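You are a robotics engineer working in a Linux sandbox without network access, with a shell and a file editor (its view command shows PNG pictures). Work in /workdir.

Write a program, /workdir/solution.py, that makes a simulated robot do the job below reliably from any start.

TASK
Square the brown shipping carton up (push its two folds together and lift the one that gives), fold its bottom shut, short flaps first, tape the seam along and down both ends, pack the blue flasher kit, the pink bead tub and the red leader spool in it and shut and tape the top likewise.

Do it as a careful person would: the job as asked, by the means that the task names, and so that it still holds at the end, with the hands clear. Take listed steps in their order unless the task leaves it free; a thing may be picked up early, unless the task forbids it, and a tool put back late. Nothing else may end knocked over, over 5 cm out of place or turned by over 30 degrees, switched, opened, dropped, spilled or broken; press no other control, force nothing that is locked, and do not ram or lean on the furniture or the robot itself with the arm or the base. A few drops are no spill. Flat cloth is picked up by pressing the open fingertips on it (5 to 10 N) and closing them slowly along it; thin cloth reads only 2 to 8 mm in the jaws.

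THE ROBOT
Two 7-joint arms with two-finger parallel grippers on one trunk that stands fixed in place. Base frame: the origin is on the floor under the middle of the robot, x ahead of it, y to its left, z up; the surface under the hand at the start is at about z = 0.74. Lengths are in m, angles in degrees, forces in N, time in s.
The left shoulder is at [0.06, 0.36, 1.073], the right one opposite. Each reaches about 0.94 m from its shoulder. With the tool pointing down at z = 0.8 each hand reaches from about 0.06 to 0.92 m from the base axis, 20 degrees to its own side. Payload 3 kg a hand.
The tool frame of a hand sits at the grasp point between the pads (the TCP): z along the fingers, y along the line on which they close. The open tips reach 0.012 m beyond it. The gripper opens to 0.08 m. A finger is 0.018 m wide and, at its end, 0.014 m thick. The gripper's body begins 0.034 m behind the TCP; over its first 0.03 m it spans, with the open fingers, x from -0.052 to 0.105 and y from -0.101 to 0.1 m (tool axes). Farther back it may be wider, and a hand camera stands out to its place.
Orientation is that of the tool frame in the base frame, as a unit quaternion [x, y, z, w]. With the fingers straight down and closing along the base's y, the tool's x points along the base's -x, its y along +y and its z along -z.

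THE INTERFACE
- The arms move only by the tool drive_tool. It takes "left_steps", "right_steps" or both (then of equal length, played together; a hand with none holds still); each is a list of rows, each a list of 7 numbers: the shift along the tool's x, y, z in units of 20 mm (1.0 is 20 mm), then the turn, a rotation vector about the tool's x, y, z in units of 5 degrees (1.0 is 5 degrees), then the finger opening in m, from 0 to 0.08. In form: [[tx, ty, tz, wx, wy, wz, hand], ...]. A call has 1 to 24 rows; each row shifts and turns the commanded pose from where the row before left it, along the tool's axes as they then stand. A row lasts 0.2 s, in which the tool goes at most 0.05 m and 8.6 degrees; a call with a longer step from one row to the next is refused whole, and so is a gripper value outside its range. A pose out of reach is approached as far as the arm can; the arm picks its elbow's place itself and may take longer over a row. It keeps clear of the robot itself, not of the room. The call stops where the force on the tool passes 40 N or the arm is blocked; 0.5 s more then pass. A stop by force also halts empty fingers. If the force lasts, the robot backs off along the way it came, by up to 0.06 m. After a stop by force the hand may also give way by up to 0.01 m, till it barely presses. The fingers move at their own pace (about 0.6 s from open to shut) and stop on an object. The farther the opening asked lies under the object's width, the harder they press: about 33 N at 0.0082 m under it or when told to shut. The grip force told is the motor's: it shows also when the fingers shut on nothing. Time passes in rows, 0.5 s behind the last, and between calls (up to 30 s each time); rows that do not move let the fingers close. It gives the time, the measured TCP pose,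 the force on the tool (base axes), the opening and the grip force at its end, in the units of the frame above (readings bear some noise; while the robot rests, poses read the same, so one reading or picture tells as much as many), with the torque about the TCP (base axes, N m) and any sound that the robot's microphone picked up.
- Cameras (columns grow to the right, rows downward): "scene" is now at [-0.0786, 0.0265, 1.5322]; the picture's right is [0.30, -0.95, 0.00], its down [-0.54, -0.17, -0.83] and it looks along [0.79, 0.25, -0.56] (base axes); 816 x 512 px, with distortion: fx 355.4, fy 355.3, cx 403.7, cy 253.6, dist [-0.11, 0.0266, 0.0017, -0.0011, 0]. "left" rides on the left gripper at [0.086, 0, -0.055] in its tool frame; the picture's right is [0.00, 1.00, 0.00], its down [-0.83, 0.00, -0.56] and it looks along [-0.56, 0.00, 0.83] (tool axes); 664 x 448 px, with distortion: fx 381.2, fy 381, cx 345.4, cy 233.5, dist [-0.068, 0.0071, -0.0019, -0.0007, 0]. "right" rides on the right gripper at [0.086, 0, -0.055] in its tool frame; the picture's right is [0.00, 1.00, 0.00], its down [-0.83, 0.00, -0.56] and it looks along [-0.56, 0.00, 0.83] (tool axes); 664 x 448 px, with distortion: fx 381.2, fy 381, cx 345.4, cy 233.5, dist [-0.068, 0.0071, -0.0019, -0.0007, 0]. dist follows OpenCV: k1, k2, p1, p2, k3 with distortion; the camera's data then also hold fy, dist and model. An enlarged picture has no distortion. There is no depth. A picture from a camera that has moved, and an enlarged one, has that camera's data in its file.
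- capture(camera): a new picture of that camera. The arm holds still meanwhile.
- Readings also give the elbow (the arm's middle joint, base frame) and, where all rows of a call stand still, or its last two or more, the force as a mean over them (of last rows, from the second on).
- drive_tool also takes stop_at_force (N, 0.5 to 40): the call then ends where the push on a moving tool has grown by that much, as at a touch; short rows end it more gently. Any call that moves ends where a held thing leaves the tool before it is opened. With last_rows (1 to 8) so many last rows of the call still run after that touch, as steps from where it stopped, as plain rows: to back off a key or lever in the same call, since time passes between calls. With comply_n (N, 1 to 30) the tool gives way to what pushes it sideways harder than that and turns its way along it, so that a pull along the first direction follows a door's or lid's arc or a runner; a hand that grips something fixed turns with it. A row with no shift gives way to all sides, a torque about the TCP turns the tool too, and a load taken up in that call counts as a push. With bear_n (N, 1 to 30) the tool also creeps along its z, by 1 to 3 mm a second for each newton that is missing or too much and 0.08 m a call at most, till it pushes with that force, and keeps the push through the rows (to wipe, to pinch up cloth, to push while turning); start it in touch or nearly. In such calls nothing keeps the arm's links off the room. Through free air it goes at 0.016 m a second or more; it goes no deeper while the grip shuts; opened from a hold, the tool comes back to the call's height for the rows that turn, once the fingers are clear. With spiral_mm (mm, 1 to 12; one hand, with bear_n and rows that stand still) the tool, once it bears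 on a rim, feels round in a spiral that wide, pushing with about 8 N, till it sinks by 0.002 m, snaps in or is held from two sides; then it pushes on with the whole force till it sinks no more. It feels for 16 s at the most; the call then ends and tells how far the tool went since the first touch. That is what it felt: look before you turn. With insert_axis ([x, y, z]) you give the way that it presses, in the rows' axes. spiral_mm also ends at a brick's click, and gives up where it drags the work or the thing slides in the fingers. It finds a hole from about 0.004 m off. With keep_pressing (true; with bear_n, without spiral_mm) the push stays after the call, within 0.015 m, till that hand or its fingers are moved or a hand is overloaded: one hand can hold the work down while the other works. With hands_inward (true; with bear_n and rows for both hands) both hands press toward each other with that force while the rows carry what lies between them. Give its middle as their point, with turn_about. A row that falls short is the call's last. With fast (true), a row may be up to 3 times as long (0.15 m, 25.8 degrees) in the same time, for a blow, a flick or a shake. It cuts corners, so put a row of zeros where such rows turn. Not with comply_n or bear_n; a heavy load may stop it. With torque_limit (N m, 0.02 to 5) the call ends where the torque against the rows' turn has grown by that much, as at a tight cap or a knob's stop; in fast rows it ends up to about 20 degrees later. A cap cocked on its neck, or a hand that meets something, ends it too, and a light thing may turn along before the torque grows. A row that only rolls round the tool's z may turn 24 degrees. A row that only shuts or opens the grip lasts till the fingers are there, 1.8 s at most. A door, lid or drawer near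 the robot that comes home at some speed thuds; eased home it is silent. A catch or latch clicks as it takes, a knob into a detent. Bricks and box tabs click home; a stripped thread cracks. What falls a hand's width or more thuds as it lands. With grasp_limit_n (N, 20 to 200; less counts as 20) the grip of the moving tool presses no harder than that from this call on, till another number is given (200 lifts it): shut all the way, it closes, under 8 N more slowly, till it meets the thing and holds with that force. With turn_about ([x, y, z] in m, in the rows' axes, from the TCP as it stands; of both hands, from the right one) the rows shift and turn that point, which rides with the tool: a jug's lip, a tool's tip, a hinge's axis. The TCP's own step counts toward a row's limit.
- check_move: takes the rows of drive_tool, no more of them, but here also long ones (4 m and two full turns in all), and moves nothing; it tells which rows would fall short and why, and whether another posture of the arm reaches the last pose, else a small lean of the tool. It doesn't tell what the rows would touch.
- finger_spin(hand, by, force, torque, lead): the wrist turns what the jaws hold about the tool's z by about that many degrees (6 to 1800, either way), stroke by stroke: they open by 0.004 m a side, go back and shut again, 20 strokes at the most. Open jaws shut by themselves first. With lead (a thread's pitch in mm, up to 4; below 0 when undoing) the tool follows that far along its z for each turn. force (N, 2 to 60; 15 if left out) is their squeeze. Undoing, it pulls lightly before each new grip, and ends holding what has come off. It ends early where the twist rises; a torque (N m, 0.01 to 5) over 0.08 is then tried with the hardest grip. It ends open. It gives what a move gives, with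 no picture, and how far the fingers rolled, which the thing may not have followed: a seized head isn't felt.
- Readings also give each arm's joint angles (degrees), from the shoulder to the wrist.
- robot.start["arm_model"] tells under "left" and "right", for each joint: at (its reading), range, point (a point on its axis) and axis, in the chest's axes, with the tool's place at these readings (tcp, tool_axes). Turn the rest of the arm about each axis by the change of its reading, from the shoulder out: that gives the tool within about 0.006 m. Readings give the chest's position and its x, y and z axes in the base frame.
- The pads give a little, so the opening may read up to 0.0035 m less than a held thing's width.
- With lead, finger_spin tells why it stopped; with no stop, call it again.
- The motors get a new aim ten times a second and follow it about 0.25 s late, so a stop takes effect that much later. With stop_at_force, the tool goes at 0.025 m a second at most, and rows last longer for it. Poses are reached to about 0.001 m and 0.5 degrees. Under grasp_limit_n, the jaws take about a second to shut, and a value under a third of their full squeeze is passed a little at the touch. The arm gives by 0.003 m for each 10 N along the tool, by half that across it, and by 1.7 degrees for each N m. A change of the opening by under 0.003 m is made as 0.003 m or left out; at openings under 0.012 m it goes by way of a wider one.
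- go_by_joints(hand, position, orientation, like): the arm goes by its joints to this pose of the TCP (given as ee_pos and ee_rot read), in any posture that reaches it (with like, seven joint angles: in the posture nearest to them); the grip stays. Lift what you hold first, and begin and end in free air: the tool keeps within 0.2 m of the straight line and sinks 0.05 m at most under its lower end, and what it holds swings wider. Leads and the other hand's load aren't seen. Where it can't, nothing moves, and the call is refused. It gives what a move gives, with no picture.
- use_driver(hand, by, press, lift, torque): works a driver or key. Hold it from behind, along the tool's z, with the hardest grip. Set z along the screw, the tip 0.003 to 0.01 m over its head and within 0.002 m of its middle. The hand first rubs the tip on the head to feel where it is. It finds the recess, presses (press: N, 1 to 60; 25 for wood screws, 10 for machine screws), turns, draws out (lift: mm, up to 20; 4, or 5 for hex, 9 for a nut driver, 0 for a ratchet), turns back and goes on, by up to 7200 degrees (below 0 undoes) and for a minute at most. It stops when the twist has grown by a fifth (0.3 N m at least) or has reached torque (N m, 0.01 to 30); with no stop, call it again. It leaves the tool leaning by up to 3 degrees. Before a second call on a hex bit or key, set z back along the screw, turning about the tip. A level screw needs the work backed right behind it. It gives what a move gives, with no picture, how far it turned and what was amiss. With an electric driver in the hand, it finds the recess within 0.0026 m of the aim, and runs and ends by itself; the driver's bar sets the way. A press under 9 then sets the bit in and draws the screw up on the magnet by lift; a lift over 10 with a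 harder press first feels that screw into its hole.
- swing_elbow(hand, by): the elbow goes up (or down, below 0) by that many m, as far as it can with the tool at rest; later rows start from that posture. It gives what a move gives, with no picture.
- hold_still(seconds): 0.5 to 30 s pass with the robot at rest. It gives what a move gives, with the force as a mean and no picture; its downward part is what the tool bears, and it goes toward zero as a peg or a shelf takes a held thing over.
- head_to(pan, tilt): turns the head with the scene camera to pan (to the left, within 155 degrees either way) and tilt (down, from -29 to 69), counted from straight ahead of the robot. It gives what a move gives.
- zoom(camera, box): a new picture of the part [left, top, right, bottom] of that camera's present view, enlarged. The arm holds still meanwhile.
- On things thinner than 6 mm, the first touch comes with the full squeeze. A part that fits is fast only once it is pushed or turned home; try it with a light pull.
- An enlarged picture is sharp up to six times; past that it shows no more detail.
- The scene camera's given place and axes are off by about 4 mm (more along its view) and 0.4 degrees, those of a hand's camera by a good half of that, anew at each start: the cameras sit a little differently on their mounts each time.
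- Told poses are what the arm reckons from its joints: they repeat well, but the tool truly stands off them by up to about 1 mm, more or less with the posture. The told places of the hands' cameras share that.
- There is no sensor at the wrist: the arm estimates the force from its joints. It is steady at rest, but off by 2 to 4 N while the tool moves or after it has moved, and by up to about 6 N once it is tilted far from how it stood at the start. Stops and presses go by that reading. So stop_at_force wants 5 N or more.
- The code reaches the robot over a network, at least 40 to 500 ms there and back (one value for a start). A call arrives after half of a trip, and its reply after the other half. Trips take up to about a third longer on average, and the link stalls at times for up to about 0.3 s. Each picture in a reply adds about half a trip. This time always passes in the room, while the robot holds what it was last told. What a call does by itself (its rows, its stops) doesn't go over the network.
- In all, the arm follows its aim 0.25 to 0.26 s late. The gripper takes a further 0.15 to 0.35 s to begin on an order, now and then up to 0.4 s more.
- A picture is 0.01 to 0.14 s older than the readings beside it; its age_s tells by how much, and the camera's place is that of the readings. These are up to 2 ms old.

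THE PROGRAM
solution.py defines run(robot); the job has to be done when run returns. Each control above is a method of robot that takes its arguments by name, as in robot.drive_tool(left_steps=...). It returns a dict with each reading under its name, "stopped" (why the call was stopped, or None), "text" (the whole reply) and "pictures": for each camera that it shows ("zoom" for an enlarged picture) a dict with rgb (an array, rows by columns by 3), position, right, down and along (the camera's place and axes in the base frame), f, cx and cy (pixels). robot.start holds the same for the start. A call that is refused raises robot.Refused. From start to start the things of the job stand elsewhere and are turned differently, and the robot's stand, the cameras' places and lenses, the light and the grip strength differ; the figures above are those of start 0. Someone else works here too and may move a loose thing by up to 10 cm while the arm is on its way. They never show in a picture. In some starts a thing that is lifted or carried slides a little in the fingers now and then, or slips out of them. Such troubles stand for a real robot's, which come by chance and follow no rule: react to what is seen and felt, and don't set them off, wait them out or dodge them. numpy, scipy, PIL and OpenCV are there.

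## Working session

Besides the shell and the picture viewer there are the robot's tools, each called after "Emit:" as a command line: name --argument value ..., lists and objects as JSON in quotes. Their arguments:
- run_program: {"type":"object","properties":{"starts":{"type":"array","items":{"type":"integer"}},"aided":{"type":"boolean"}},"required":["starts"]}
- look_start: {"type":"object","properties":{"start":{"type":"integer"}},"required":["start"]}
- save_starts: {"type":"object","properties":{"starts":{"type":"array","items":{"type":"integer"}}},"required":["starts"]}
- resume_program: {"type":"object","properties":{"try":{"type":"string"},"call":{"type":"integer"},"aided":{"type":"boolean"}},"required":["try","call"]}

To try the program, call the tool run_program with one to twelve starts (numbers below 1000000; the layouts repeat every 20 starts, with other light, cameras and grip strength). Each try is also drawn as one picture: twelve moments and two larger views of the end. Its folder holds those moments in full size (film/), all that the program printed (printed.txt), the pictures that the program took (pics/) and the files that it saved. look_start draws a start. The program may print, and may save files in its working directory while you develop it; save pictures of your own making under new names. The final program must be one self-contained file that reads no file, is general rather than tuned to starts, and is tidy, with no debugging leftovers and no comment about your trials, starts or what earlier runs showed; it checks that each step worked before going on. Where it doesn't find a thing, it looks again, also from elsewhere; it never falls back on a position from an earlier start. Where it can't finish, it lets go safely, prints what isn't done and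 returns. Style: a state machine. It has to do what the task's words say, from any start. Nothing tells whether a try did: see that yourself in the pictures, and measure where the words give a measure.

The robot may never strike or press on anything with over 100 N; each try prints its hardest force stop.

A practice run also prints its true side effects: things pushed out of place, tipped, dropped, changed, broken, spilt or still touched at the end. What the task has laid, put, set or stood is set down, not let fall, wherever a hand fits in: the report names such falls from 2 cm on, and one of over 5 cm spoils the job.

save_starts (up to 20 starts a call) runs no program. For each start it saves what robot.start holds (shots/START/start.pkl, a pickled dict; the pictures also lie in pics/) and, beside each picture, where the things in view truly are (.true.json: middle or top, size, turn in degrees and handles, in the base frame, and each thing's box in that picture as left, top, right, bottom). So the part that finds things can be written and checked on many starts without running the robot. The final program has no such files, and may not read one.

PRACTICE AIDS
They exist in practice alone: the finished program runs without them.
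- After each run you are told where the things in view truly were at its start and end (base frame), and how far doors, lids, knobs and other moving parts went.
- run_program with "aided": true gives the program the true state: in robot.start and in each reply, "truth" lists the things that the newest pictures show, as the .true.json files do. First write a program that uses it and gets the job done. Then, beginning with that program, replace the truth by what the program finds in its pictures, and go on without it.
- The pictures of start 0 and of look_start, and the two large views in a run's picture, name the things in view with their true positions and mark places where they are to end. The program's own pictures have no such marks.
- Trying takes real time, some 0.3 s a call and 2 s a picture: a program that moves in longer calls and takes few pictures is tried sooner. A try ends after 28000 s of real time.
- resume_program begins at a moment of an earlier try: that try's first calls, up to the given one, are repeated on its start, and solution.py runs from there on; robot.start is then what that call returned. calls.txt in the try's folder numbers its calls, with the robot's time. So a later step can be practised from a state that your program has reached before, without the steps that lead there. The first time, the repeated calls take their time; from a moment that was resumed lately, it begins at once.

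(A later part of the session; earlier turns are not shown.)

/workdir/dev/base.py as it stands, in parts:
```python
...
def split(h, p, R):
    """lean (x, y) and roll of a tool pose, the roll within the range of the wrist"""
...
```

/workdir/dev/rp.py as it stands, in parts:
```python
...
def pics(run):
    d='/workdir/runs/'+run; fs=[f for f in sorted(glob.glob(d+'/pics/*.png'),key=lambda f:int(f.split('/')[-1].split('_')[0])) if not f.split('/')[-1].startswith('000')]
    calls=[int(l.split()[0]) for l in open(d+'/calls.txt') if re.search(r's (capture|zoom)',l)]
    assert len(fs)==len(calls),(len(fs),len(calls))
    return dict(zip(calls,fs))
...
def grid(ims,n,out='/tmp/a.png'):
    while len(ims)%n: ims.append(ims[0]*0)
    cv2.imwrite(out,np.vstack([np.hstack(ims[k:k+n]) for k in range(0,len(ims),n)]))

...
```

Emit:
run_program --starts '[21,23,24,28,30,38]'

```text
start 21: the program ran to its end; ended at 880 s after 445 calls; force stops 0; side effects: none; picture: runs/080_start21/film.png
truly, at the start (base frame, m): brown shipping carton middle [0.445, -0.05, 0.742], turned -98.0 degrees; blue flasher kit middle [0.636, 0.156, 0.755], turned -96.0 degrees; brown shipping carton inside top [0.401, -0.044, 0.818], turned -98.0 degrees; pink bead tub middle [0.511, 0.186, 0.757], turned -106.0 degrees; red leader spool middle [0.403, 0.175, 0.756], turned -90.0 degrees; brown shipping carton back top flap middle [0.512, -0.211, 0.751], turned to 0.0 degrees (shut 90.0, open 0.0); carton leaflet middle [0.861, -0.101, 0.873], turned -100.0 degrees; red tape gun middle [0.54, -0.391, 0.769], turned 10.0 degrees; brown shipping carton front top flap middle [0.533, -0.063, 0.742], turned to 0.0 degrees (shut 90.0, open 0.0); brown shipping carton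 left top flap middle [0.534, -0.027, 0.748], turned to 0.0 degrees (shut 90.0, open 0.0); brown shipping carton back wall middle [0.424, -0.199, 0.751], turned to 178.0 degrees (shut 90.0, open 0.0); brown shipping carton left wall middle [0.45, -0.015, 0.748], turned to 2.0 degrees (shut 90.0, open 0.0); brown shipping carton back bottom flap middle [0.336, -0.186, 0.751], turned to 0.0 degrees (shut 90.0, open 0.0); brown shipping carton front bottom flap middle [0.357, -0.038, 0.742], turned to 0.0 degrees (shut 90.0, open 0.0); brown shipping carton left bottom flap middle [0.366, -0.003, 0.748], turned to 0.0 degrees (shut 90.0, open 0.0)
truly, at the end (base frame, m): brown shipping carton middle [0.526, -0.122, 0.792], turned -90.0 degrees; red tape gun middle [0.538, -0.393, 0.769], turned 11.0 degrees; brown shipping carton right top flap middle [0.449, -0.195, 0.839], turned to 90.0 degrees (shut 90.0, open 0.0); brown shipping carton right wall middle [0.449, -0.233, 0.792], turned to 90.0 degrees (shut 90.0, open 0.0); brown shipping carton left top flap middle [0.45, -0.048, 0.839], turned to 90.0 degrees (shut 90.0, open 0.0); brown shipping carton front top flap middle [0.488, -0.122, 0.843], turned to 90.3 degrees (shut 90.0, open 0.0); brown shipping carton left wall middle [0.45, -0.009, 0.792], turned to 90.0 degrees (shut 90.0, open 0.0); brown shipping carton back top flap middle [0.411, -0.121, 0.843], turned to 90.3 degrees (shut 90.0, open 0.0); brown shipping carton back wall middle [0.373, -0.121, 0.792], turned to 90.0 degrees (shut 90.0, open 0.0); orange club t-shirt middle [0.739, -0.636, 0.779], its own corners (two of the hem, then the upper outer ends) [[0.643, -0.651, 0.746], [0.732, -0.669, 0.746], [0.812, -0.699, 0.745], [0.703, -0.554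, 0.745]], the middle of its top edge [0.838, -0.599, 0.755], 21% lying open
truly, parts that move: brown shipping carton back top flap turns from 90 (shut) to 0 (open) degrees: 0 at the start, -89.7 to 90.3 on the way, 90.3 at the end; brown shipping carton front top flap turns from 90 (shut) to 0 (open) degrees: 0 at the start, -89 to 90.3 on the way, 90.3 at the end; brown shipping carton left top flap turns from 90 (shut) to 0 (open) degrees: 0 at the start, 0 to 109.9 on the way, 90 at the end; brown shipping carton back wall turns from 90 (shut) to 0 (open) degrees: 178 at the start, 45 to 178 on the way, 90 at the end; brown shipping carton left wall turns from 90 (shut) to 0 (open) degrees: 2 at the start, 2 to 135 on the way, 90 at the end; brown shipping carton back bottom flap turns from 90 (shut) to 0 (open) degrees: 0 at the start, 0 to 90.3 on the way, 90 at the end; brown shipping carton front bottom flap turns from 90 (shut) to 0 (open) degrees: 0 at the start, 0 to 90.3 on the way, 90 at the end; brown shipping carton left bottom flap turns from 90 (shut) to 0 (open) degrees: 0 at the start, 0 to 112.6 on the way, 89.7 at the end
The carton is packed and taped.

start 23: the program ran to its end; ended at 1180 s after 561 calls; force stops 13, the hardest at 116 N; side effects: red leader spool was let fall 4 cm into its place; picture: runs/080_start23/film.png
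truly, at the start (base frame, m): brown shipping carton middle [0.589, 0.0, 0.742], turned -96.0 degrees; blue flasher kit middle [0.747, 0.252, 0.755], turned 48.0 degrees; brown shipping carton inside top [0.545, 0.005, 0.818], turned -96.0 degrees; pink bead tub middle [0.622, 0.22, 0.757], turned -107.0 degrees; red leader spool middle [0.539, 0.186, 0.756], turned -90.0 degrees; brown shipping carton back bottom flap middle [0.486, -0.14, 0.751], turned to 0.0 degrees (shut 90.0, open 0.0); brown shipping carton right bottom flap middle [0.486, -0.175, 0.744], turned to -0.0 degrees (shut 90.0, open 0.0); brown shipping carton back wall middle [0.574, -0.149, 0.751], turned to 178.0 degrees (shut 90.0, open 0.0); brown shipping carton back top flap middle [0.663, -0.158, 0.751], turned to 0.0 degrees (shut 90.0, open 0.0); brown shipping carton front bottom flap middle [0.501, 0.009, 0.742], turned to 0.0 degrees (shut 90.0, open 0.0); brown shipping carton left bottom flap middle [0.508, 0.044, 0.748], turned to 0.0 degrees (shut 90.0, open 0.0); brown shipping carton left wall middle [0.593, 0.035, 0.748], turned to 2.0 degrees (shut 90.0, open 0.0); red tape gun middle [0.593, -0.379, 0.769], turned 5.0 degrees; brown shipping carton front top flap middle [0.678, -0.009, 0.742], turned to 0.0 degrees (shut 90.0, open 0.0); brown shipping carton left top flap middle [0.677, 0.027, 0.748], turned to 0.0 degrees (shut 90.0, open 0.0)
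truly, at the end (base frame, m): brown shipping carton middle [0.587, 0.285, 0.792], turned -80.0 degrees; blue flasher kit middle [0.506, 0.281, 0.758], turned 10.0 degrees; brown shipping carton inside top [0.511, 0.271, 0.748], turned -80.0 degrees; pink bead tub middle [0.472, 0.334, 0.764], turned -88.0 degrees; red leader spool middle [0.554, 0.216, 0.775], turned 12.0 degrees; brown shipping carton left top flap middle [0.497, 0.35, 0.859], turned to 58.0 degrees (shut 90.0, open 0.0); brown shipping carton back top flap middle [0.407, 0.254, 0.868], turned to -48.6 degrees (shut 90.0, open 0.0); brown shipping carton front top flap middle [0.615, 0.289, 0.868], turned to -49.1 degrees (shut 90.0, open 0.0); brown shipping carton left wall middle [0.492, 0.382, 0.792], turned to 90.0 degrees (shut 90.0, open 0.0); red tape gun middle [0.592, -0.379, 0.769], turned 5.0 degrees; brown shipping carton back wall middle [0.435, 0.259, 0.792], turned to 90.0 degrees (shut 90.0, open 0.0); brown shipping carton right top flap middle [0.531, 0.157, 0.877], turned to -6.2 degrees (shut 90.0, open 0.0); brown shipping carton left bottom flap middle [0.498, 0.344, 0.745], turned to 89.7 degrees (shut 90.0, open 0.0); brown shipping carton back bottom flap middle [0.473, 0.265, 0.742], turned to 90.0 degrees (shut 90.0, open 0.0); brown shipping carton front bottom flap middle [0.549, 0.278, 0.742], turned to 90.0 degrees (shut 90.0, open 0.0); brown shipping carton right wall middle [0.53, 0.161, 0.792], turned to 90.0 degrees (shut 90.0, open 0.0)
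truly, parts that move: brown shipping carton back bottom flap turns from 90 (shut) to 0 (open) degrees: 0 at the start, 0 to 90.3 on the way, 90 at the end; brown shipping carton right bottom flap turns from 90 (shut) to 0 (open) degrees: -0 at the start, -0 to 109 on the way, 89.7 at the end; brown shipping carton back wall turns from 90 (shut) to 0 (open) degrees: 178 at the start, 45 to 178 on the way, 90 at the end; brown shipping carton back top flap turns from 90 (shut) to 0 (open) degrees: 0 at the start, -86.7 to 1.9 on the way, -48.6 at the end; brown shipping carton front bottom flap turns from 90 (shut) to 0 (open) degrees: 0 at the start, 0 to 90.3 on the way, 90 at the end; brown shipping carton left bottom flap turns from 90 (shut) to 0 (open) degrees: 0 at the start, 0 to 110.5 on the way, 89.7 at the end; brown shipping carton left wall turns from 90 (shut) to 0 (open) degrees: 2 at the start, 2 to 135 on the way, 90 at the end; brown shipping carton front top flap turns from 90 (shut) to 0 (open) degrees: 0 at the start, -87.2 to 1.5 on the way, -49.1 at the end
 the commanded pose is now the measured one
pack: stopped in row 9 (left hand): the force on the tool passed its limit at 53 N (the readings are from after the stop); the commanded pose is now the measured one
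pack: stopped in row 9 (left hand): the force on the tool passed its limit at 55 N (the readings are from after the stop); the commanded pose is now the measured one
pack: stopped in row 9 (left hand): the force on the tool passed its limit at 83 N (the readings are from after the stop); the commanded pose is now the measured one
pack: stopped in row 9 (left hand): the force on the tool passed its limit at 82 N (the readings are from after the stop); the commanded pose is now the measured one
pack: stopped in row 8 (left hand): the force on the tool passed its limit at 81 N (the readings are from after the stop); the commanded pose is now the measured one
pack: stopped in row 8 (left hand): the force on the tool passed its limit at 116 N (the readings are from after the stop); the commanded pose is now the measured one
fold_short: stopped in row 7 (left hand): the force on the tool passed its limit at 44 N (the readings are from after the stop); the commanded pose is now the measured one
fold_short: stopped in row 7 (left hand): the force on the tool passed its limit at 49 N (the readings are from after the stop); the commanded pose is now the measured one
fold_short: stopped in row 7 (left hand): the force on the tool passed its limit at 47 N (the readings are from after the stop); the commanded pose is now the measured one
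fold_short: stopped in row 6 (left hand): the force on the tool passed its limit at 45 N (the readings are from after the stop); the commanded pose is now the measured one
fold_short: stopped in row 7 (left hand): the force on the tool passed its limit at 54 N (the readings are from after the stop); the commanded pose is now the measured one
fold_short: stopped in row 6 (left hand): the force on the tool passed its limit at 44 N (the readings are from after the stop); the commanded pose is now the measured one
fold_short: stopped in row 15 (left hand): the arm was blocked; the commanded pose is now the measured one
fold_short: stopped in row 15 (left hand): the arm was blocked; the commanded pose is now the measured one
fold_short: stopped in row 15 (left hand): the arm was blocked (hand on something outside); the commanded pose is now the measured one
Giving up: fold_short keeps failing
Not done: fold the top shut; tape the top

start 24: the program ran to its end; ended at 899 s after 459 calls; force stops 0; side effects: none; picture: runs/080_start24/film.png
truly, at the start (base frame, m): brown shipping carton middle [0.562, -0.054, 0.742], turned -78.0 degrees; blue flasher kit middle [0.695, 0.237, 0.755], turned 104.0 degrees; brown shipping carton inside top [0.518, -0.064, 0.818], turned -78.0 degrees; pink bead tub middle [0.573, 0.16, 0.757], turned -53.0 degrees; red leader spool middle [0.474, 0.116, 0.756], turned -86.0 degrees; brown shipping carton back bottom flap middle [0.507, -0.22, 0.751], turned to 0.0 degrees (shut 90.0, open 0.0); brown shipping carton front bottom flap middle [0.475, -0.073, 0.742], turned to 0.0 degrees (shut 90.0, open 0.0); brown shipping carton left bottom flap middle [0.471, -0.038, 0.748], turned to 0.0 degrees (shut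 90.0, open 0.0); brown shipping carton back wall middle [0.594, -0.201, 0.751], turned to 178.0 degrees (shut 90.0, open 0.0); brown shipping carton left wall middle [0.554, -0.02, 0.748], turned to 2.0 degrees (shut 90.0, open 0.0); brown shipping carton back top flap middle [0.68, -0.182, 0.751], turned to 0.0 degrees (shut 90.0, open 0.0); brown shipping carton left top flap middle [0.637, -0.002, 0.748], turned to 0.0 degrees (shut 90.0, open 0.0); brown shipping carton front top flap middle [0.649, -0.036, 0.742], turned to 0.0 degrees (shut 90.0, open 0.0); red tape gun middle [0.576, -0.41, 0.769], turned 23.0 degrees
truly, at the end (base frame, m): brown shipping carton middle [0.537, -0.14, 0.792], turned -90.0 degrees; red tape gun middle [0.576, -0.408, 0.769], turned 23.0 degrees; brown shipping carton right top flap middle [0.46, -0.214, 0.839], turned to 90.0 degrees (shut 90.0, open 0.0); brown shipping carton right wall middle [0.46, -0.252, 0.792], turned to 89.9 degrees (shut 90.0, open 0.0); brown shipping carton left top flap middle [0.459, -0.067, 0.839], turned to 90.0 degrees (shut 90.0, open 0.0); brown shipping carton left wall middle [0.459, -0.028, 0.792], turned to 89.9 degrees (shut 90.0, open 0.0); brown shipping carton front top flap middle [0.498, -0.14, 0.843], turned to 90.3 degrees (shut 90.0, open 0.0); brown shipping carton back top flap middle [0.421, -0.14, 0.843], turned to 90.3 degrees (shut 90.0, open 0.0); brown shipping carton back wall middle [0.383, -0.141, 0.792], turned to 90.1 degrees (shut 90.0, open 0.0); orange club t-shirt middle [0.789, -0.636, 0.779], its own corners (two of the hem, then the upper outer ends) [[0.692, -0.652, 0.746], [0.781, -0.669, 0.746], [0.862, -0.7, 0.745], [0.753, -0.555, 0.745]], the middle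 of its top edge [0.888, -0.599, 0.755], 21% lying open; shirt basket middle [0.79, -0.64, 0.772], turned -90.0 degrees
truly, parts that move: brown shipping carton back bottom flap turns from 90 (shut) to 0 (open) degrees: 0 at the start, 0 to 90.3 on the way, 90 at the end; brown shipping carton front bottom flap turns from 90 (shut) to 0 (open) degrees: 0 at the start, 0 to 90.3 on the way, 90 at the end; brown shipping carton left bottom flap turns from 90 (shut) to 0 (open) degrees: 0 at the start, 0 to 107.7 on the way, 89.7 at the end; brown shipping carton back wall turns from 90 (shut) to 0 (open) degrees: 178 at the start, 45 to 178 on the way, 90.1 at the end; brown shipping carton left wall turns from 90 (shut) to 0 (open) degrees: 2 at the start, 2 to 135 on the way, 89.9 at the end; brown shipping carton back top flap turns from 90 (shut) to 0 (open) degrees: 0 at the start, -87.9 to 90.3 on the way, 90.3 at the end; brown shipping carton left top flap turns from 90 (shut) to 0 (open) degrees: 0 at the start, 0 to 107 on the way, 90 at the end; brown shipping carton front top flap turns from 90 (shut) to 0 (open) degrees: 0 at the start, -88.1 to 90.3 on the way, 90.3 at the end
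pack: the thing is no longer where it was
The carton is packed and taped.

start 28: the program ran to its end; ended at 352 s after 190 calls; force stops 0; side effects: none; picture: runs/080_start28/film.png
truly, at the start (base frame, m): brown shipping carton middle [0.42, 0.05, 0.742], turned -95.0 degrees; blue flasher kit middle [0.568, 0.291, 0.755], turned -91.0 degrees; brown shipping carton inside top [0.376, 0.054, 0.818], turned -95.0 degrees; pink bead tub middle [0.459, 0.244, 0.757], turned -108.0 degrees; red leader spool middle [0.376, 0.239, 0.756], turned -86.0 degrees; brown shipping carton front top flap middle [0.509, 0.042, 0.742], turned to 0.0 degrees (shut 90.0, open 0.0); brown shipping carton left top flap middle [0.508, 0.077, 0.748], turned to 0.0 degrees (shut 90.0, open 0.0); brown shipping carton back top flap middle [0.494, -0.108, 0.751], turned to 0.0 degrees (shut 90.0, open 0.0); brown shipping carton left wall middle [0.424, 0.085, 0.748], turned to 2.0 degrees (shut 90.0, open 0.0); brown shipping carton back wall middle [0.406, -0.099, 0.751], turned to 178.0 degrees (shut 90.0, open 0.0); carton leaflet middle [0.809, 0.098, 0.873], turned -100.0 degrees; brown shipping carton left bottom flap middle [0.339, 0.093, 0.748], turned to 0.0 degrees (shut 90.0, open 0.0); brown shipping carton front bottom flap middle [0.332, 0.059, 0.742], turned to 0.0 degrees (shut 90.0, open 0.0); brown shipping carton back bottom flap middle [0.318, -0.091, 0.751], turned to 0.0 degrees (shut 90.0, open 0.0); red tape gun middle [0.491, -0.337, 0.769], turned 5.0 degrees; mug middle [0.87, 0.5, 0.787], turned 130.0 degrees
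truly, at the end (base frame, m): brown shipping carton middle [0.377, -0.146, 0.866], turned -137.0 degrees; blue flasher kit middle [0.568, 0.291, 0.755], turned -91.0 degrees; pink bead tub middle [0.459, 0.244, 0.757], turned -108.0 degrees; red leader spool middle [0.376, 0.239, 0.756], turned -86.0 degrees; brown shipping carton front bottom flap middle [0.397, -0.167, 0.942], turned to 49.5 degrees (shut 90.0, open 0.0); brown shipping carton left bottom flap middle [0.483, -0.152, 0.915], turned to 87.0 degrees (shut 90.0, open 0.0); brown shipping carton left wall middle [0.511, -0.126, 0.866], turned to 89.8 degrees (shut 90.0, open 0.0); brown shipping carton back bottom flap middle [0.462, -0.237, 0.942], turned to 49.7 degrees (shut 90.0, open 0.0); brown shipping carton right bottom flap middle [0.376, -0.253, 0.915], turned to 87.0 degrees (shut 90.0, open 0.0); brown shipping carton right wall middle [0.348, -0.279, 0.866], turned to 89.8 degrees (shut 90.0, open 0.0); brown shipping carton back wall middle [0.482, -0.259, 0.866], turned to 90.2 degrees (shut 90.0, open 0.0); brown shipping carton left top flap middle [0.511, -0.126, 0.782], turned to 0.1 degrees (shut 90.0, open 0.0); brown shipping carton front top flap middle [0.378, -0.147, 0.778], turned to 1.4 degrees (shut 90.0, open 0.0)
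truly, parts that move: brown shipping carton front top flap turns from 90 (shut) to 0 (open) degrees: 0 at the start, 0 to 1.6 on the way, 1.4 at the end; brown shipping carton left top flap turns from 90 (shut) to 0 (open) degrees: 0 at the start, 0 to 0.1 on the way, 0.1 at the end; brown shipping carton back top flap turns from 90 (shut) to 0 (open) degrees: 0 at the start, 0 to 1.9 on the way, 0.8 at the end; brown shipping carton left wall turns from 90 (shut) to 0 (open) degrees: 2 at the start, 2 to 135 on the way, 89.8 at the end; brown shipping carton back wall turns from 90 (shut) to 0 (open) degrees: 178 at the start, 45 to 178 on the way, 90.2 at the end; brown shipping carton left bottom flap turns from 90 (shut) to 0 (open) degrees: 0 at the start, 0 to 110 on the way, 87 at the end; brown shipping carton front bottom flap turns from 90 (shut) to 0 (open) degrees: 0 at the start, 0 to 88.7 on the way, 49.5 at the end; brown shipping carton back bottom flap turns from 90 (shut) to 0 (open) degrees: 0 at the start, 0 to 88 on the way, 49.7 at the end
tape: stopped (right hand): the held thing left the tool; the commanded pose is now the measured one
Giving up: the tape gun is nowhere to be seen
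Giving up: the tape gun is nowhere to be seen
Not done: tape the bottom; pack the blue flasher kit; pack the pink bead tub; pack the red leader spool; fold the top shut; tape the top; put the tape gun back

start 30: the program ran to its end; ended at 1041 s after 442 calls; force stops 0; side effects: none; picture: runs/080_start30/film.png
truly, at the start (base frame, m): brown shipping carton middle [0.496, 0.081, 0.742], turned -86.0 degrees; blue flasher kit middle [0.703, 0.218, 0.755], turned 94.0 degrees; brown shipping carton inside top [0.452, 0.078, 0.818], turned -86.0 degrees; pink bead tub middle [0.561, 0.291, 0.757], turned -95.0 degrees; red leader spool middle [0.469, 0.279, 0.756], turned -113.0 degrees; brown shipping carton back top flap middle [0.596, -0.062, 0.751], turned to 0.0 degrees (shut 90.0, open 0.0); brown shipping carton back wall middle [0.507, -0.068, 0.751], turned to 178.0 degrees (shut 90.0, open 0.0); carton leaflet middle [0.874, -0.091, 0.873], turned -74.0 degrees; red tape gun middle [0.529, -0.315, 0.769], turned 7.0 degrees; brown shipping carton front top flap middle [0.585, 0.088, 0.742], turned to 0.0 degrees (shut 90.0, open 0.0); brown shipping carton back bottom flap middle [0.419, -0.075, 0.751], turned to 0.0 degrees (shut 90.0, open 0.0); brown shipping carton left top flap middle [0.578, 0.122, 0.748], turned to 0.0 degrees (shut 90.0, open 0.0); brown shipping carton left wall middle [0.494, 0.116, 0.748], turned to 2.0 degrees (shut 90.0, open 0.0); brown shipping carton front bottom flap middle [0.408, 0.075, 0.742], turned to 0.0 degrees (shut 90.0, open 0.0); brown shipping carton left bottom flap middle [0.409, 0.11, 0.748], turned to 0.0 degrees (shut 90.0, open 0.0)
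truly, at the end (base frame, m): brown shipping carton middle [0.536, -0.044, 0.792], turned -90.0 degrees; red tape gun middle [0.529, -0.315, 0.769], turned 7.0 degrees; brown shipping carton right top flap middle [0.459, -0.117, 0.839], turned to 90.0 degrees (shut 90.0, open 0.0); brown shipping carton right wall middle [0.459, -0.156, 0.792], turned to 89.9 degrees (shut 90.0, open 0.0); brown shipping carton left top flap middle [0.459, 0.03, 0.839], turned to 90.0 degrees (shut 90.0, open 0.0); brown shipping carton front top flap middle [0.498, -0.044, 0.843], turned to 90.3 degrees (shut 90.0, open 0.0); brown shipping carton back top flap middle [0.42, -0.044, 0.843], turned to 90.3 degrees (shut 90.0, open 0.0); brown shipping carton left wall middle [0.459, 0.068, 0.792], turned to 89.9 degrees (shut 90.0, open 0.0); brown shipping carton right bottom flap middle [0.459, -0.117, 0.745], turned to 89.7 degrees (shut 90.0, open 0.0); brown shipping carton back wall middle [0.382, -0.044, 0.792], turned to 90.1 degrees (shut 90.0, open 0.0)
truly, parts that move: brown shipping carton back top flap turns from 90 (shut) to 0 (open) degrees: 0 at the start, -87.7 to 90.3 on the way, 90.3 at the end; brown shipping carton back wall turns from 90 (shut) to 0 (open) degrees: 178 at the start, 45 to 178 on the way, 90.1 at the end; brown shipping carton front top flap turns from 90 (shut) to 0 (open) degrees: 0 at the start, -87.1 to 90.3 on the way, 90.3 at the end; brown shipping carton back bottom flap turns from 90 (shut) to 0 (open) degrees: 0 at the start, 0 to 90.3 on the way, 90 at the end; brown shipping carton left top flap turns from 90 (shut) to 0 (open) degrees: 0 at the start, 0 to 109.8 on the way, 90 at the end; brown shipping carton left wall turns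 from 90 (shut) to 0 (open) degrees: 2 at the start, 2 to 135 on the way, 89.9 at the end; brown shipping carton front bottom flap turns from 90 (shut) to 0 (open) degrees: 0 at the start, 0 to 90.3 on the way, 90 at the end; brown shipping carton left bottom flap turns from 90 (shut) to 0 (open) degrees: 0 at the start, 0 to 112.1 on the way, 89.7 at the end
The carton is packed and taped.

start 38: the program ran to its end; ended at 917 s after 372 calls; force stops 0; side effects: none; picture: runs/080_start38/film.png
truly, at the start (base frame, m): brown shipping carton middle [0.574, -0.055, 0.742], turned -93.0 degrees; blue flasher kit middle [0.713, 0.132, 0.755], turned -114.0 degrees; brown shipping carton inside top [0.529, -0.053, 0.818], turned -93.0 degrees; pink bead tub middle [0.615, 0.137, 0.757], turned -87.0 degrees; red leader spool middle [0.495, 0.177, 0.756], turned -108.0 degrees; brown shipping carton back bottom flap middle [0.477, -0.2, 0.751], turned to 0.0 degrees (shut 90.0, open 0.0); brown shipping carton right bottom flap middle [0.479, -0.236, 0.744], turned to -0.0 degrees (shut 90.0, open 0.0); brown shipping carton back wall middle [0.566, -0.205, 0.751], turned to 178.0 degrees (shut 90.0, open 0.0); brown shipping carton back top flap middle [0.654, -0.21, 0.751], turned to 0.0 degrees (shut 90.0, open 0.0); brown shipping carton front bottom flap middle [0.485, -0.051, 0.742], turned to 0.0 degrees (shut 90.0, open 0.0); brown shipping carton left bottom flap middle [0.491, -0.016, 0.748], turned to 0.0 degrees (shut 90.0, open 0.0); red tape gun middle [0.584, -0.41, 0.769], turned 2.0 degrees; brown shipping carton left wall middle [0.576, -0.02, 0.748], turned to 2.0 degrees (shut 90.0, open 0.0); brown shipping carton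 front top flap middle [0.662, -0.06, 0.742], turned to 0.0 degrees (shut 90.0, open 0.0); brown shipping carton left top flap middle [0.66, -0.025, 0.748], turned to 0.0 degrees (shut 90.0, open 0.0)
truly, at the end (base frame, m): brown shipping carton middle [0.429, -0.166, 0.866], turned -90.0 degrees; blue flasher kit middle [0.713, 0.132, 0.755], turned -114.0 degrees; brown shipping carton inside top [0.505, -0.165, 0.911], turned -90.0 degrees; pink bead tub middle [0.615, 0.137, 0.757], turned -87.0 degrees; red leader spool middle [0.495, 0.177, 0.756], turned -108.0 degrees; brown shipping carton right bottom flap middle [0.506, -0.239, 0.913], turned to 90.0 degrees (shut 90.0, open 0.0); brown shipping carton right wall middle [0.506, -0.277, 0.866], turned to 89.9 degrees (shut 90.0, open 0.0); brown shipping carton back bottom flap middle [0.544, -0.165, 0.917], turned to 90.2 degrees (shut 90.0, open 0.0); brown shipping carton front bottom flap middle [0.467, -0.166, 0.917], turned to 90.3 degrees (shut 90.0, open 0.0); red tape gun middle [0.584, -0.41, 0.769], turned 2.0 degrees; brown shipping carton right top flap middle [0.506, -0.277, 0.782], turned to -0.0 degrees (shut 90.0, open 0.0); brown shipping carton back wall middle [0.582, -0.165, 0.866], turned to 90.1 degrees (shut 90.0, open 0.0); brown shipping carton left bottom flap middle [0.505, -0.092, 0.913], turned to 90.0 degrees (shut 90.0, open 0.0); brown shipping carton left wall middle [0.505, -0.054, 0.866], turned to 89.9 degrees (shut 90.0, open 0.0); brown shipping carton back top flap middle [0.581, -0.165, 0.778], turned to 1.3 degrees (shut 90.0, open 0.0); brown shipping carton front top flap middle [0.429, -0.166, 0.778], turned to 0.8 degrees (shut 90.0, open 0.0)
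truly, parts that move: brown shipping carton back bottom flap turns from 90 (shut) to 0 (open) degrees: 0 at the start, 0 to 90.3 on the way, 90.2 at the end; brown shipping carton right bottom flap turns from 90 (shut) to 0 (open) degrees: -0 at the start, -0 to 111.9 on the way, 90 at the end; brown shipping carton back wall turns from 90 (shut) to 0 (open) degrees: 178 at the start, 45 to 178 on the way, 90.1 at the end; brown shipping carton back top flap turns from 90 (shut) to 0 (open) degrees: 0 at the start, 0 to 2.5 on the way, 1.3 at the end; brown shipping carton front bottom flap turns from 90 (shut) to 0 (open) degrees: 0 at the start, 0 to 90.3 on the way, 90.3 at the end; brown shipping carton left bottom flap turns from 90 (shut) to 0 (open) degrees: 0 at the start, 0 to 107.2 on the way, 90 at the end; brown shipping carton left wall turns from 90 (shut) to 0 (open) degrees: 2 at the start, 2 to 135 on the way, 89.9 at the end; brown shipping carton front top flap turns from 90 (shut) to 0 (open) degrees: 0 at the start, -4.9 to 11.1 on the way, 0.8 at the end
check_tape: the tape on the bottom has a gap
check_tape: the tape on the bottom has a gap
Giving up: the tape does not stick all along
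Not done: tape the bottom; pack the blue flasher kit; pack the pink bead tub; pack the red leader spool; fold the top shut; tape the top
```

```bash
cd /workdir; cut -c1-150 runs/080_start23/printed.txt | head -12; ls runs/080_start23/film
```

```text
pack: stopped in row 7 (left hand): the held thing left the tool; the commanded pose is now the measured one
pack: stopped in row 23 (left hand): the held thing left the tool; the commanded pose is now the measured one
pack: stopped in row 8 (left hand): the force on the tool passed its limit at 74 N (the readings are from after the stop); the commanded pose is now t
pack: stopped in row 9 (left hand): the force on the tool passed its limit at 53 N (the readings are from after the stop); the commanded pose is now t
pack: stopped in row 9 (left hand): the force on the tool passed its limit at 55 N (the readings are from after the stop); the commanded pose is now t
pack: stopped in row 9 (left hand): the force on the tool passed its limit at 83 N (the readings are from after the stop); the commanded pose is now t
pack: stopped in row 9 (left hand): the force on the tool passed its limit at 82 N (the readings are from after the stop); the commanded pose is now t
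pack: stopped in row 8 (left hand): the force on the tool passed its limit at 81 N (the readings are from after the stop); the commanded pose is now t
pack: stopped in row 8 (left hand): the force on the tool passed its limit at 116 N (the readings are from after the stop); the commanded pose is now 
fold_short: stopped in row 7 (left hand): the force on the tool passed its limit at 44 N (the readings are from after the stop); the commanded pose is
fold_short: stopped in row 7 (left hand): the force on the tool passed its limit at 49 N (the readings are from after the stop); the commanded pose is
fold_short: stopped in row 7 (left hand): the force on the tool passed its limit at 47 N (the readings are from after the stop); the commanded pose is
00_0s.png
01_39s.png
02_80s.png
03_125s.png
04_175s.png
05_253s.png
06_397s.png
07_562s.png
08_733s.png
09_858s.png
10_1014s.png
11_1180s.png
```

View /workdir/runs/080_start23/film.png

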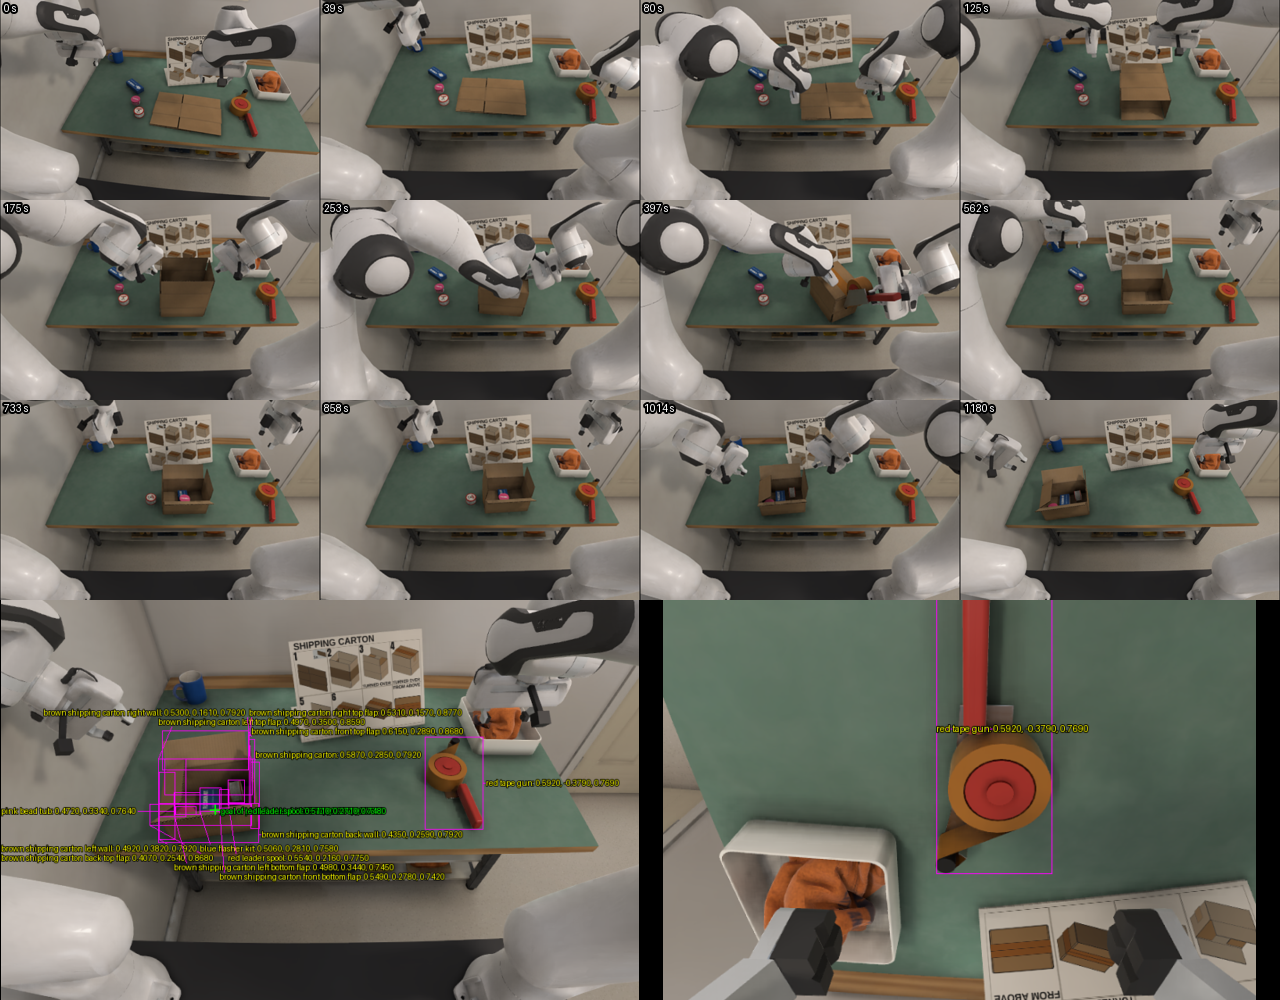

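```bash
cd /workdir/dev && cat > seq.py <<'E'
"""seq.py run first last [cams] [cols]: the pictures of a run between two calls."""
import sys; from rp import *
run,a,b=sys.argv[1],int(sys.argv[2]),int(sys.argv[3]); cams=sys.argv[4] if len(sys.argv)>4 else 'zoom'; n=int(sys.argv[5]) if len(sys.argv)>5 else 4
only=[int(c) for c in sys.argv[6:]]
ims=[]; w=1320//n
for c,f in pics(run).items():
    if (c in only if only else a<=c<=b and f[:-4].split('_')[-1] in cams):
        im=cv2.resize(cv2.imread(f),(w,int(w*0.65)),interpolation=cv2.INTER_AREA); cv2.putText(im,str(c),(4,16),0,0.55,(0,255,255),2); ims.append(im)
grid(ims,n)
E
awk '$2>560 && $2<960{printf "%s:%d%s ",$1,$2,substr($4,1,1)}' ../runs/080_start23/calls.txt; python3 seq.py 080_start23 285 480 zoom 4
```

```text
241:561d 242:562c 243:562c 244:566d 245:566c 246:567d 247:570d 248:572d 249:574h 250:579d 251:582d 252:587d 253:588d 254:591d 255:592c 256:593d 257:597g 258:597c 259:598c 260:598z 261:604d 262:605c 263:605c 264:608d 265:608c 266:610d 267:612d 268:615d 269:616h 270:618d 271:620d 272:621g 273:622d 274:625d 275:629d 276:630d 277:634d 278:635d 279:636d 280:640g 281:640c 282:641c 283:641z 284:647d 285:647c 286:648c 287:650d 288:651c 289:652d 290:655d 291:657d 292:659h 293:664d 294:666d 295:671d 296:672d 297:676d 298:676c 299:677d 300:681g 301:682c 302:682c 303:683z 304:689d 305:689c 306:690c 307:692d 308:693c 309:694d 310:697d 311:699d 312:701h 313:707d 314:708d 315:709g 316:714d 317:716d 318:721d 319:722d 320:726d 321:727d 322:729d 323:732g 324:732c 325:733c 326:734z 327:740d 328:741c 329:741c 330:744d 331:745d 332:746d 333:748d 334:752g 335:753g 336:753c 337:754c 338:754z 339:761d 340:761c 341:762c 342:765d 343:766d 344:767d 345:769d 346:773g 347:774g 348:774c 349:775c 350:775z 351:782d 352:782c 353:783c 354:785d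 355:787d 356:788d 357:790d 358:794g 359:795g 360:795c 361:796c 362:796z 363:803d 364:803c 365:804c 366:806d 367:808d 368:809d 369:811d 370:815g 371:816g 372:816c 373:817c 374:817z 375:824d 376:824c 377:825c 378:828d 379:829d 380:830d 381:832d 382:836g 383:837g 384:837c 385:838c 386:839z 387:845d 388:845c 389:846c 390:849d 391:850d 392:852d 393:853d 394:857g 395:858g 396:858c 397:859c 398:860z 399:866d 400:866c 401:867c 402:870d 403:871d 404:872d 405:874d 406:878g 407:879g 408:880c 409:880c 410:881z 411:887d 412:887c 413:888c 414:893d 415:893c 416:894d 417:897d 418:899d 419:901h 420:906d 421:912d 422:914d 423:918d 424:919d 425:922d 426:922c 427:924d 428:926g 429:927c 430:927c 431:928z 432:934d 433:935d 434:939d 435:941d 436:943d 437:944d 438:946d 439:948g 440:951g 441:951c 442:952c 443:953z 444:958d 
```

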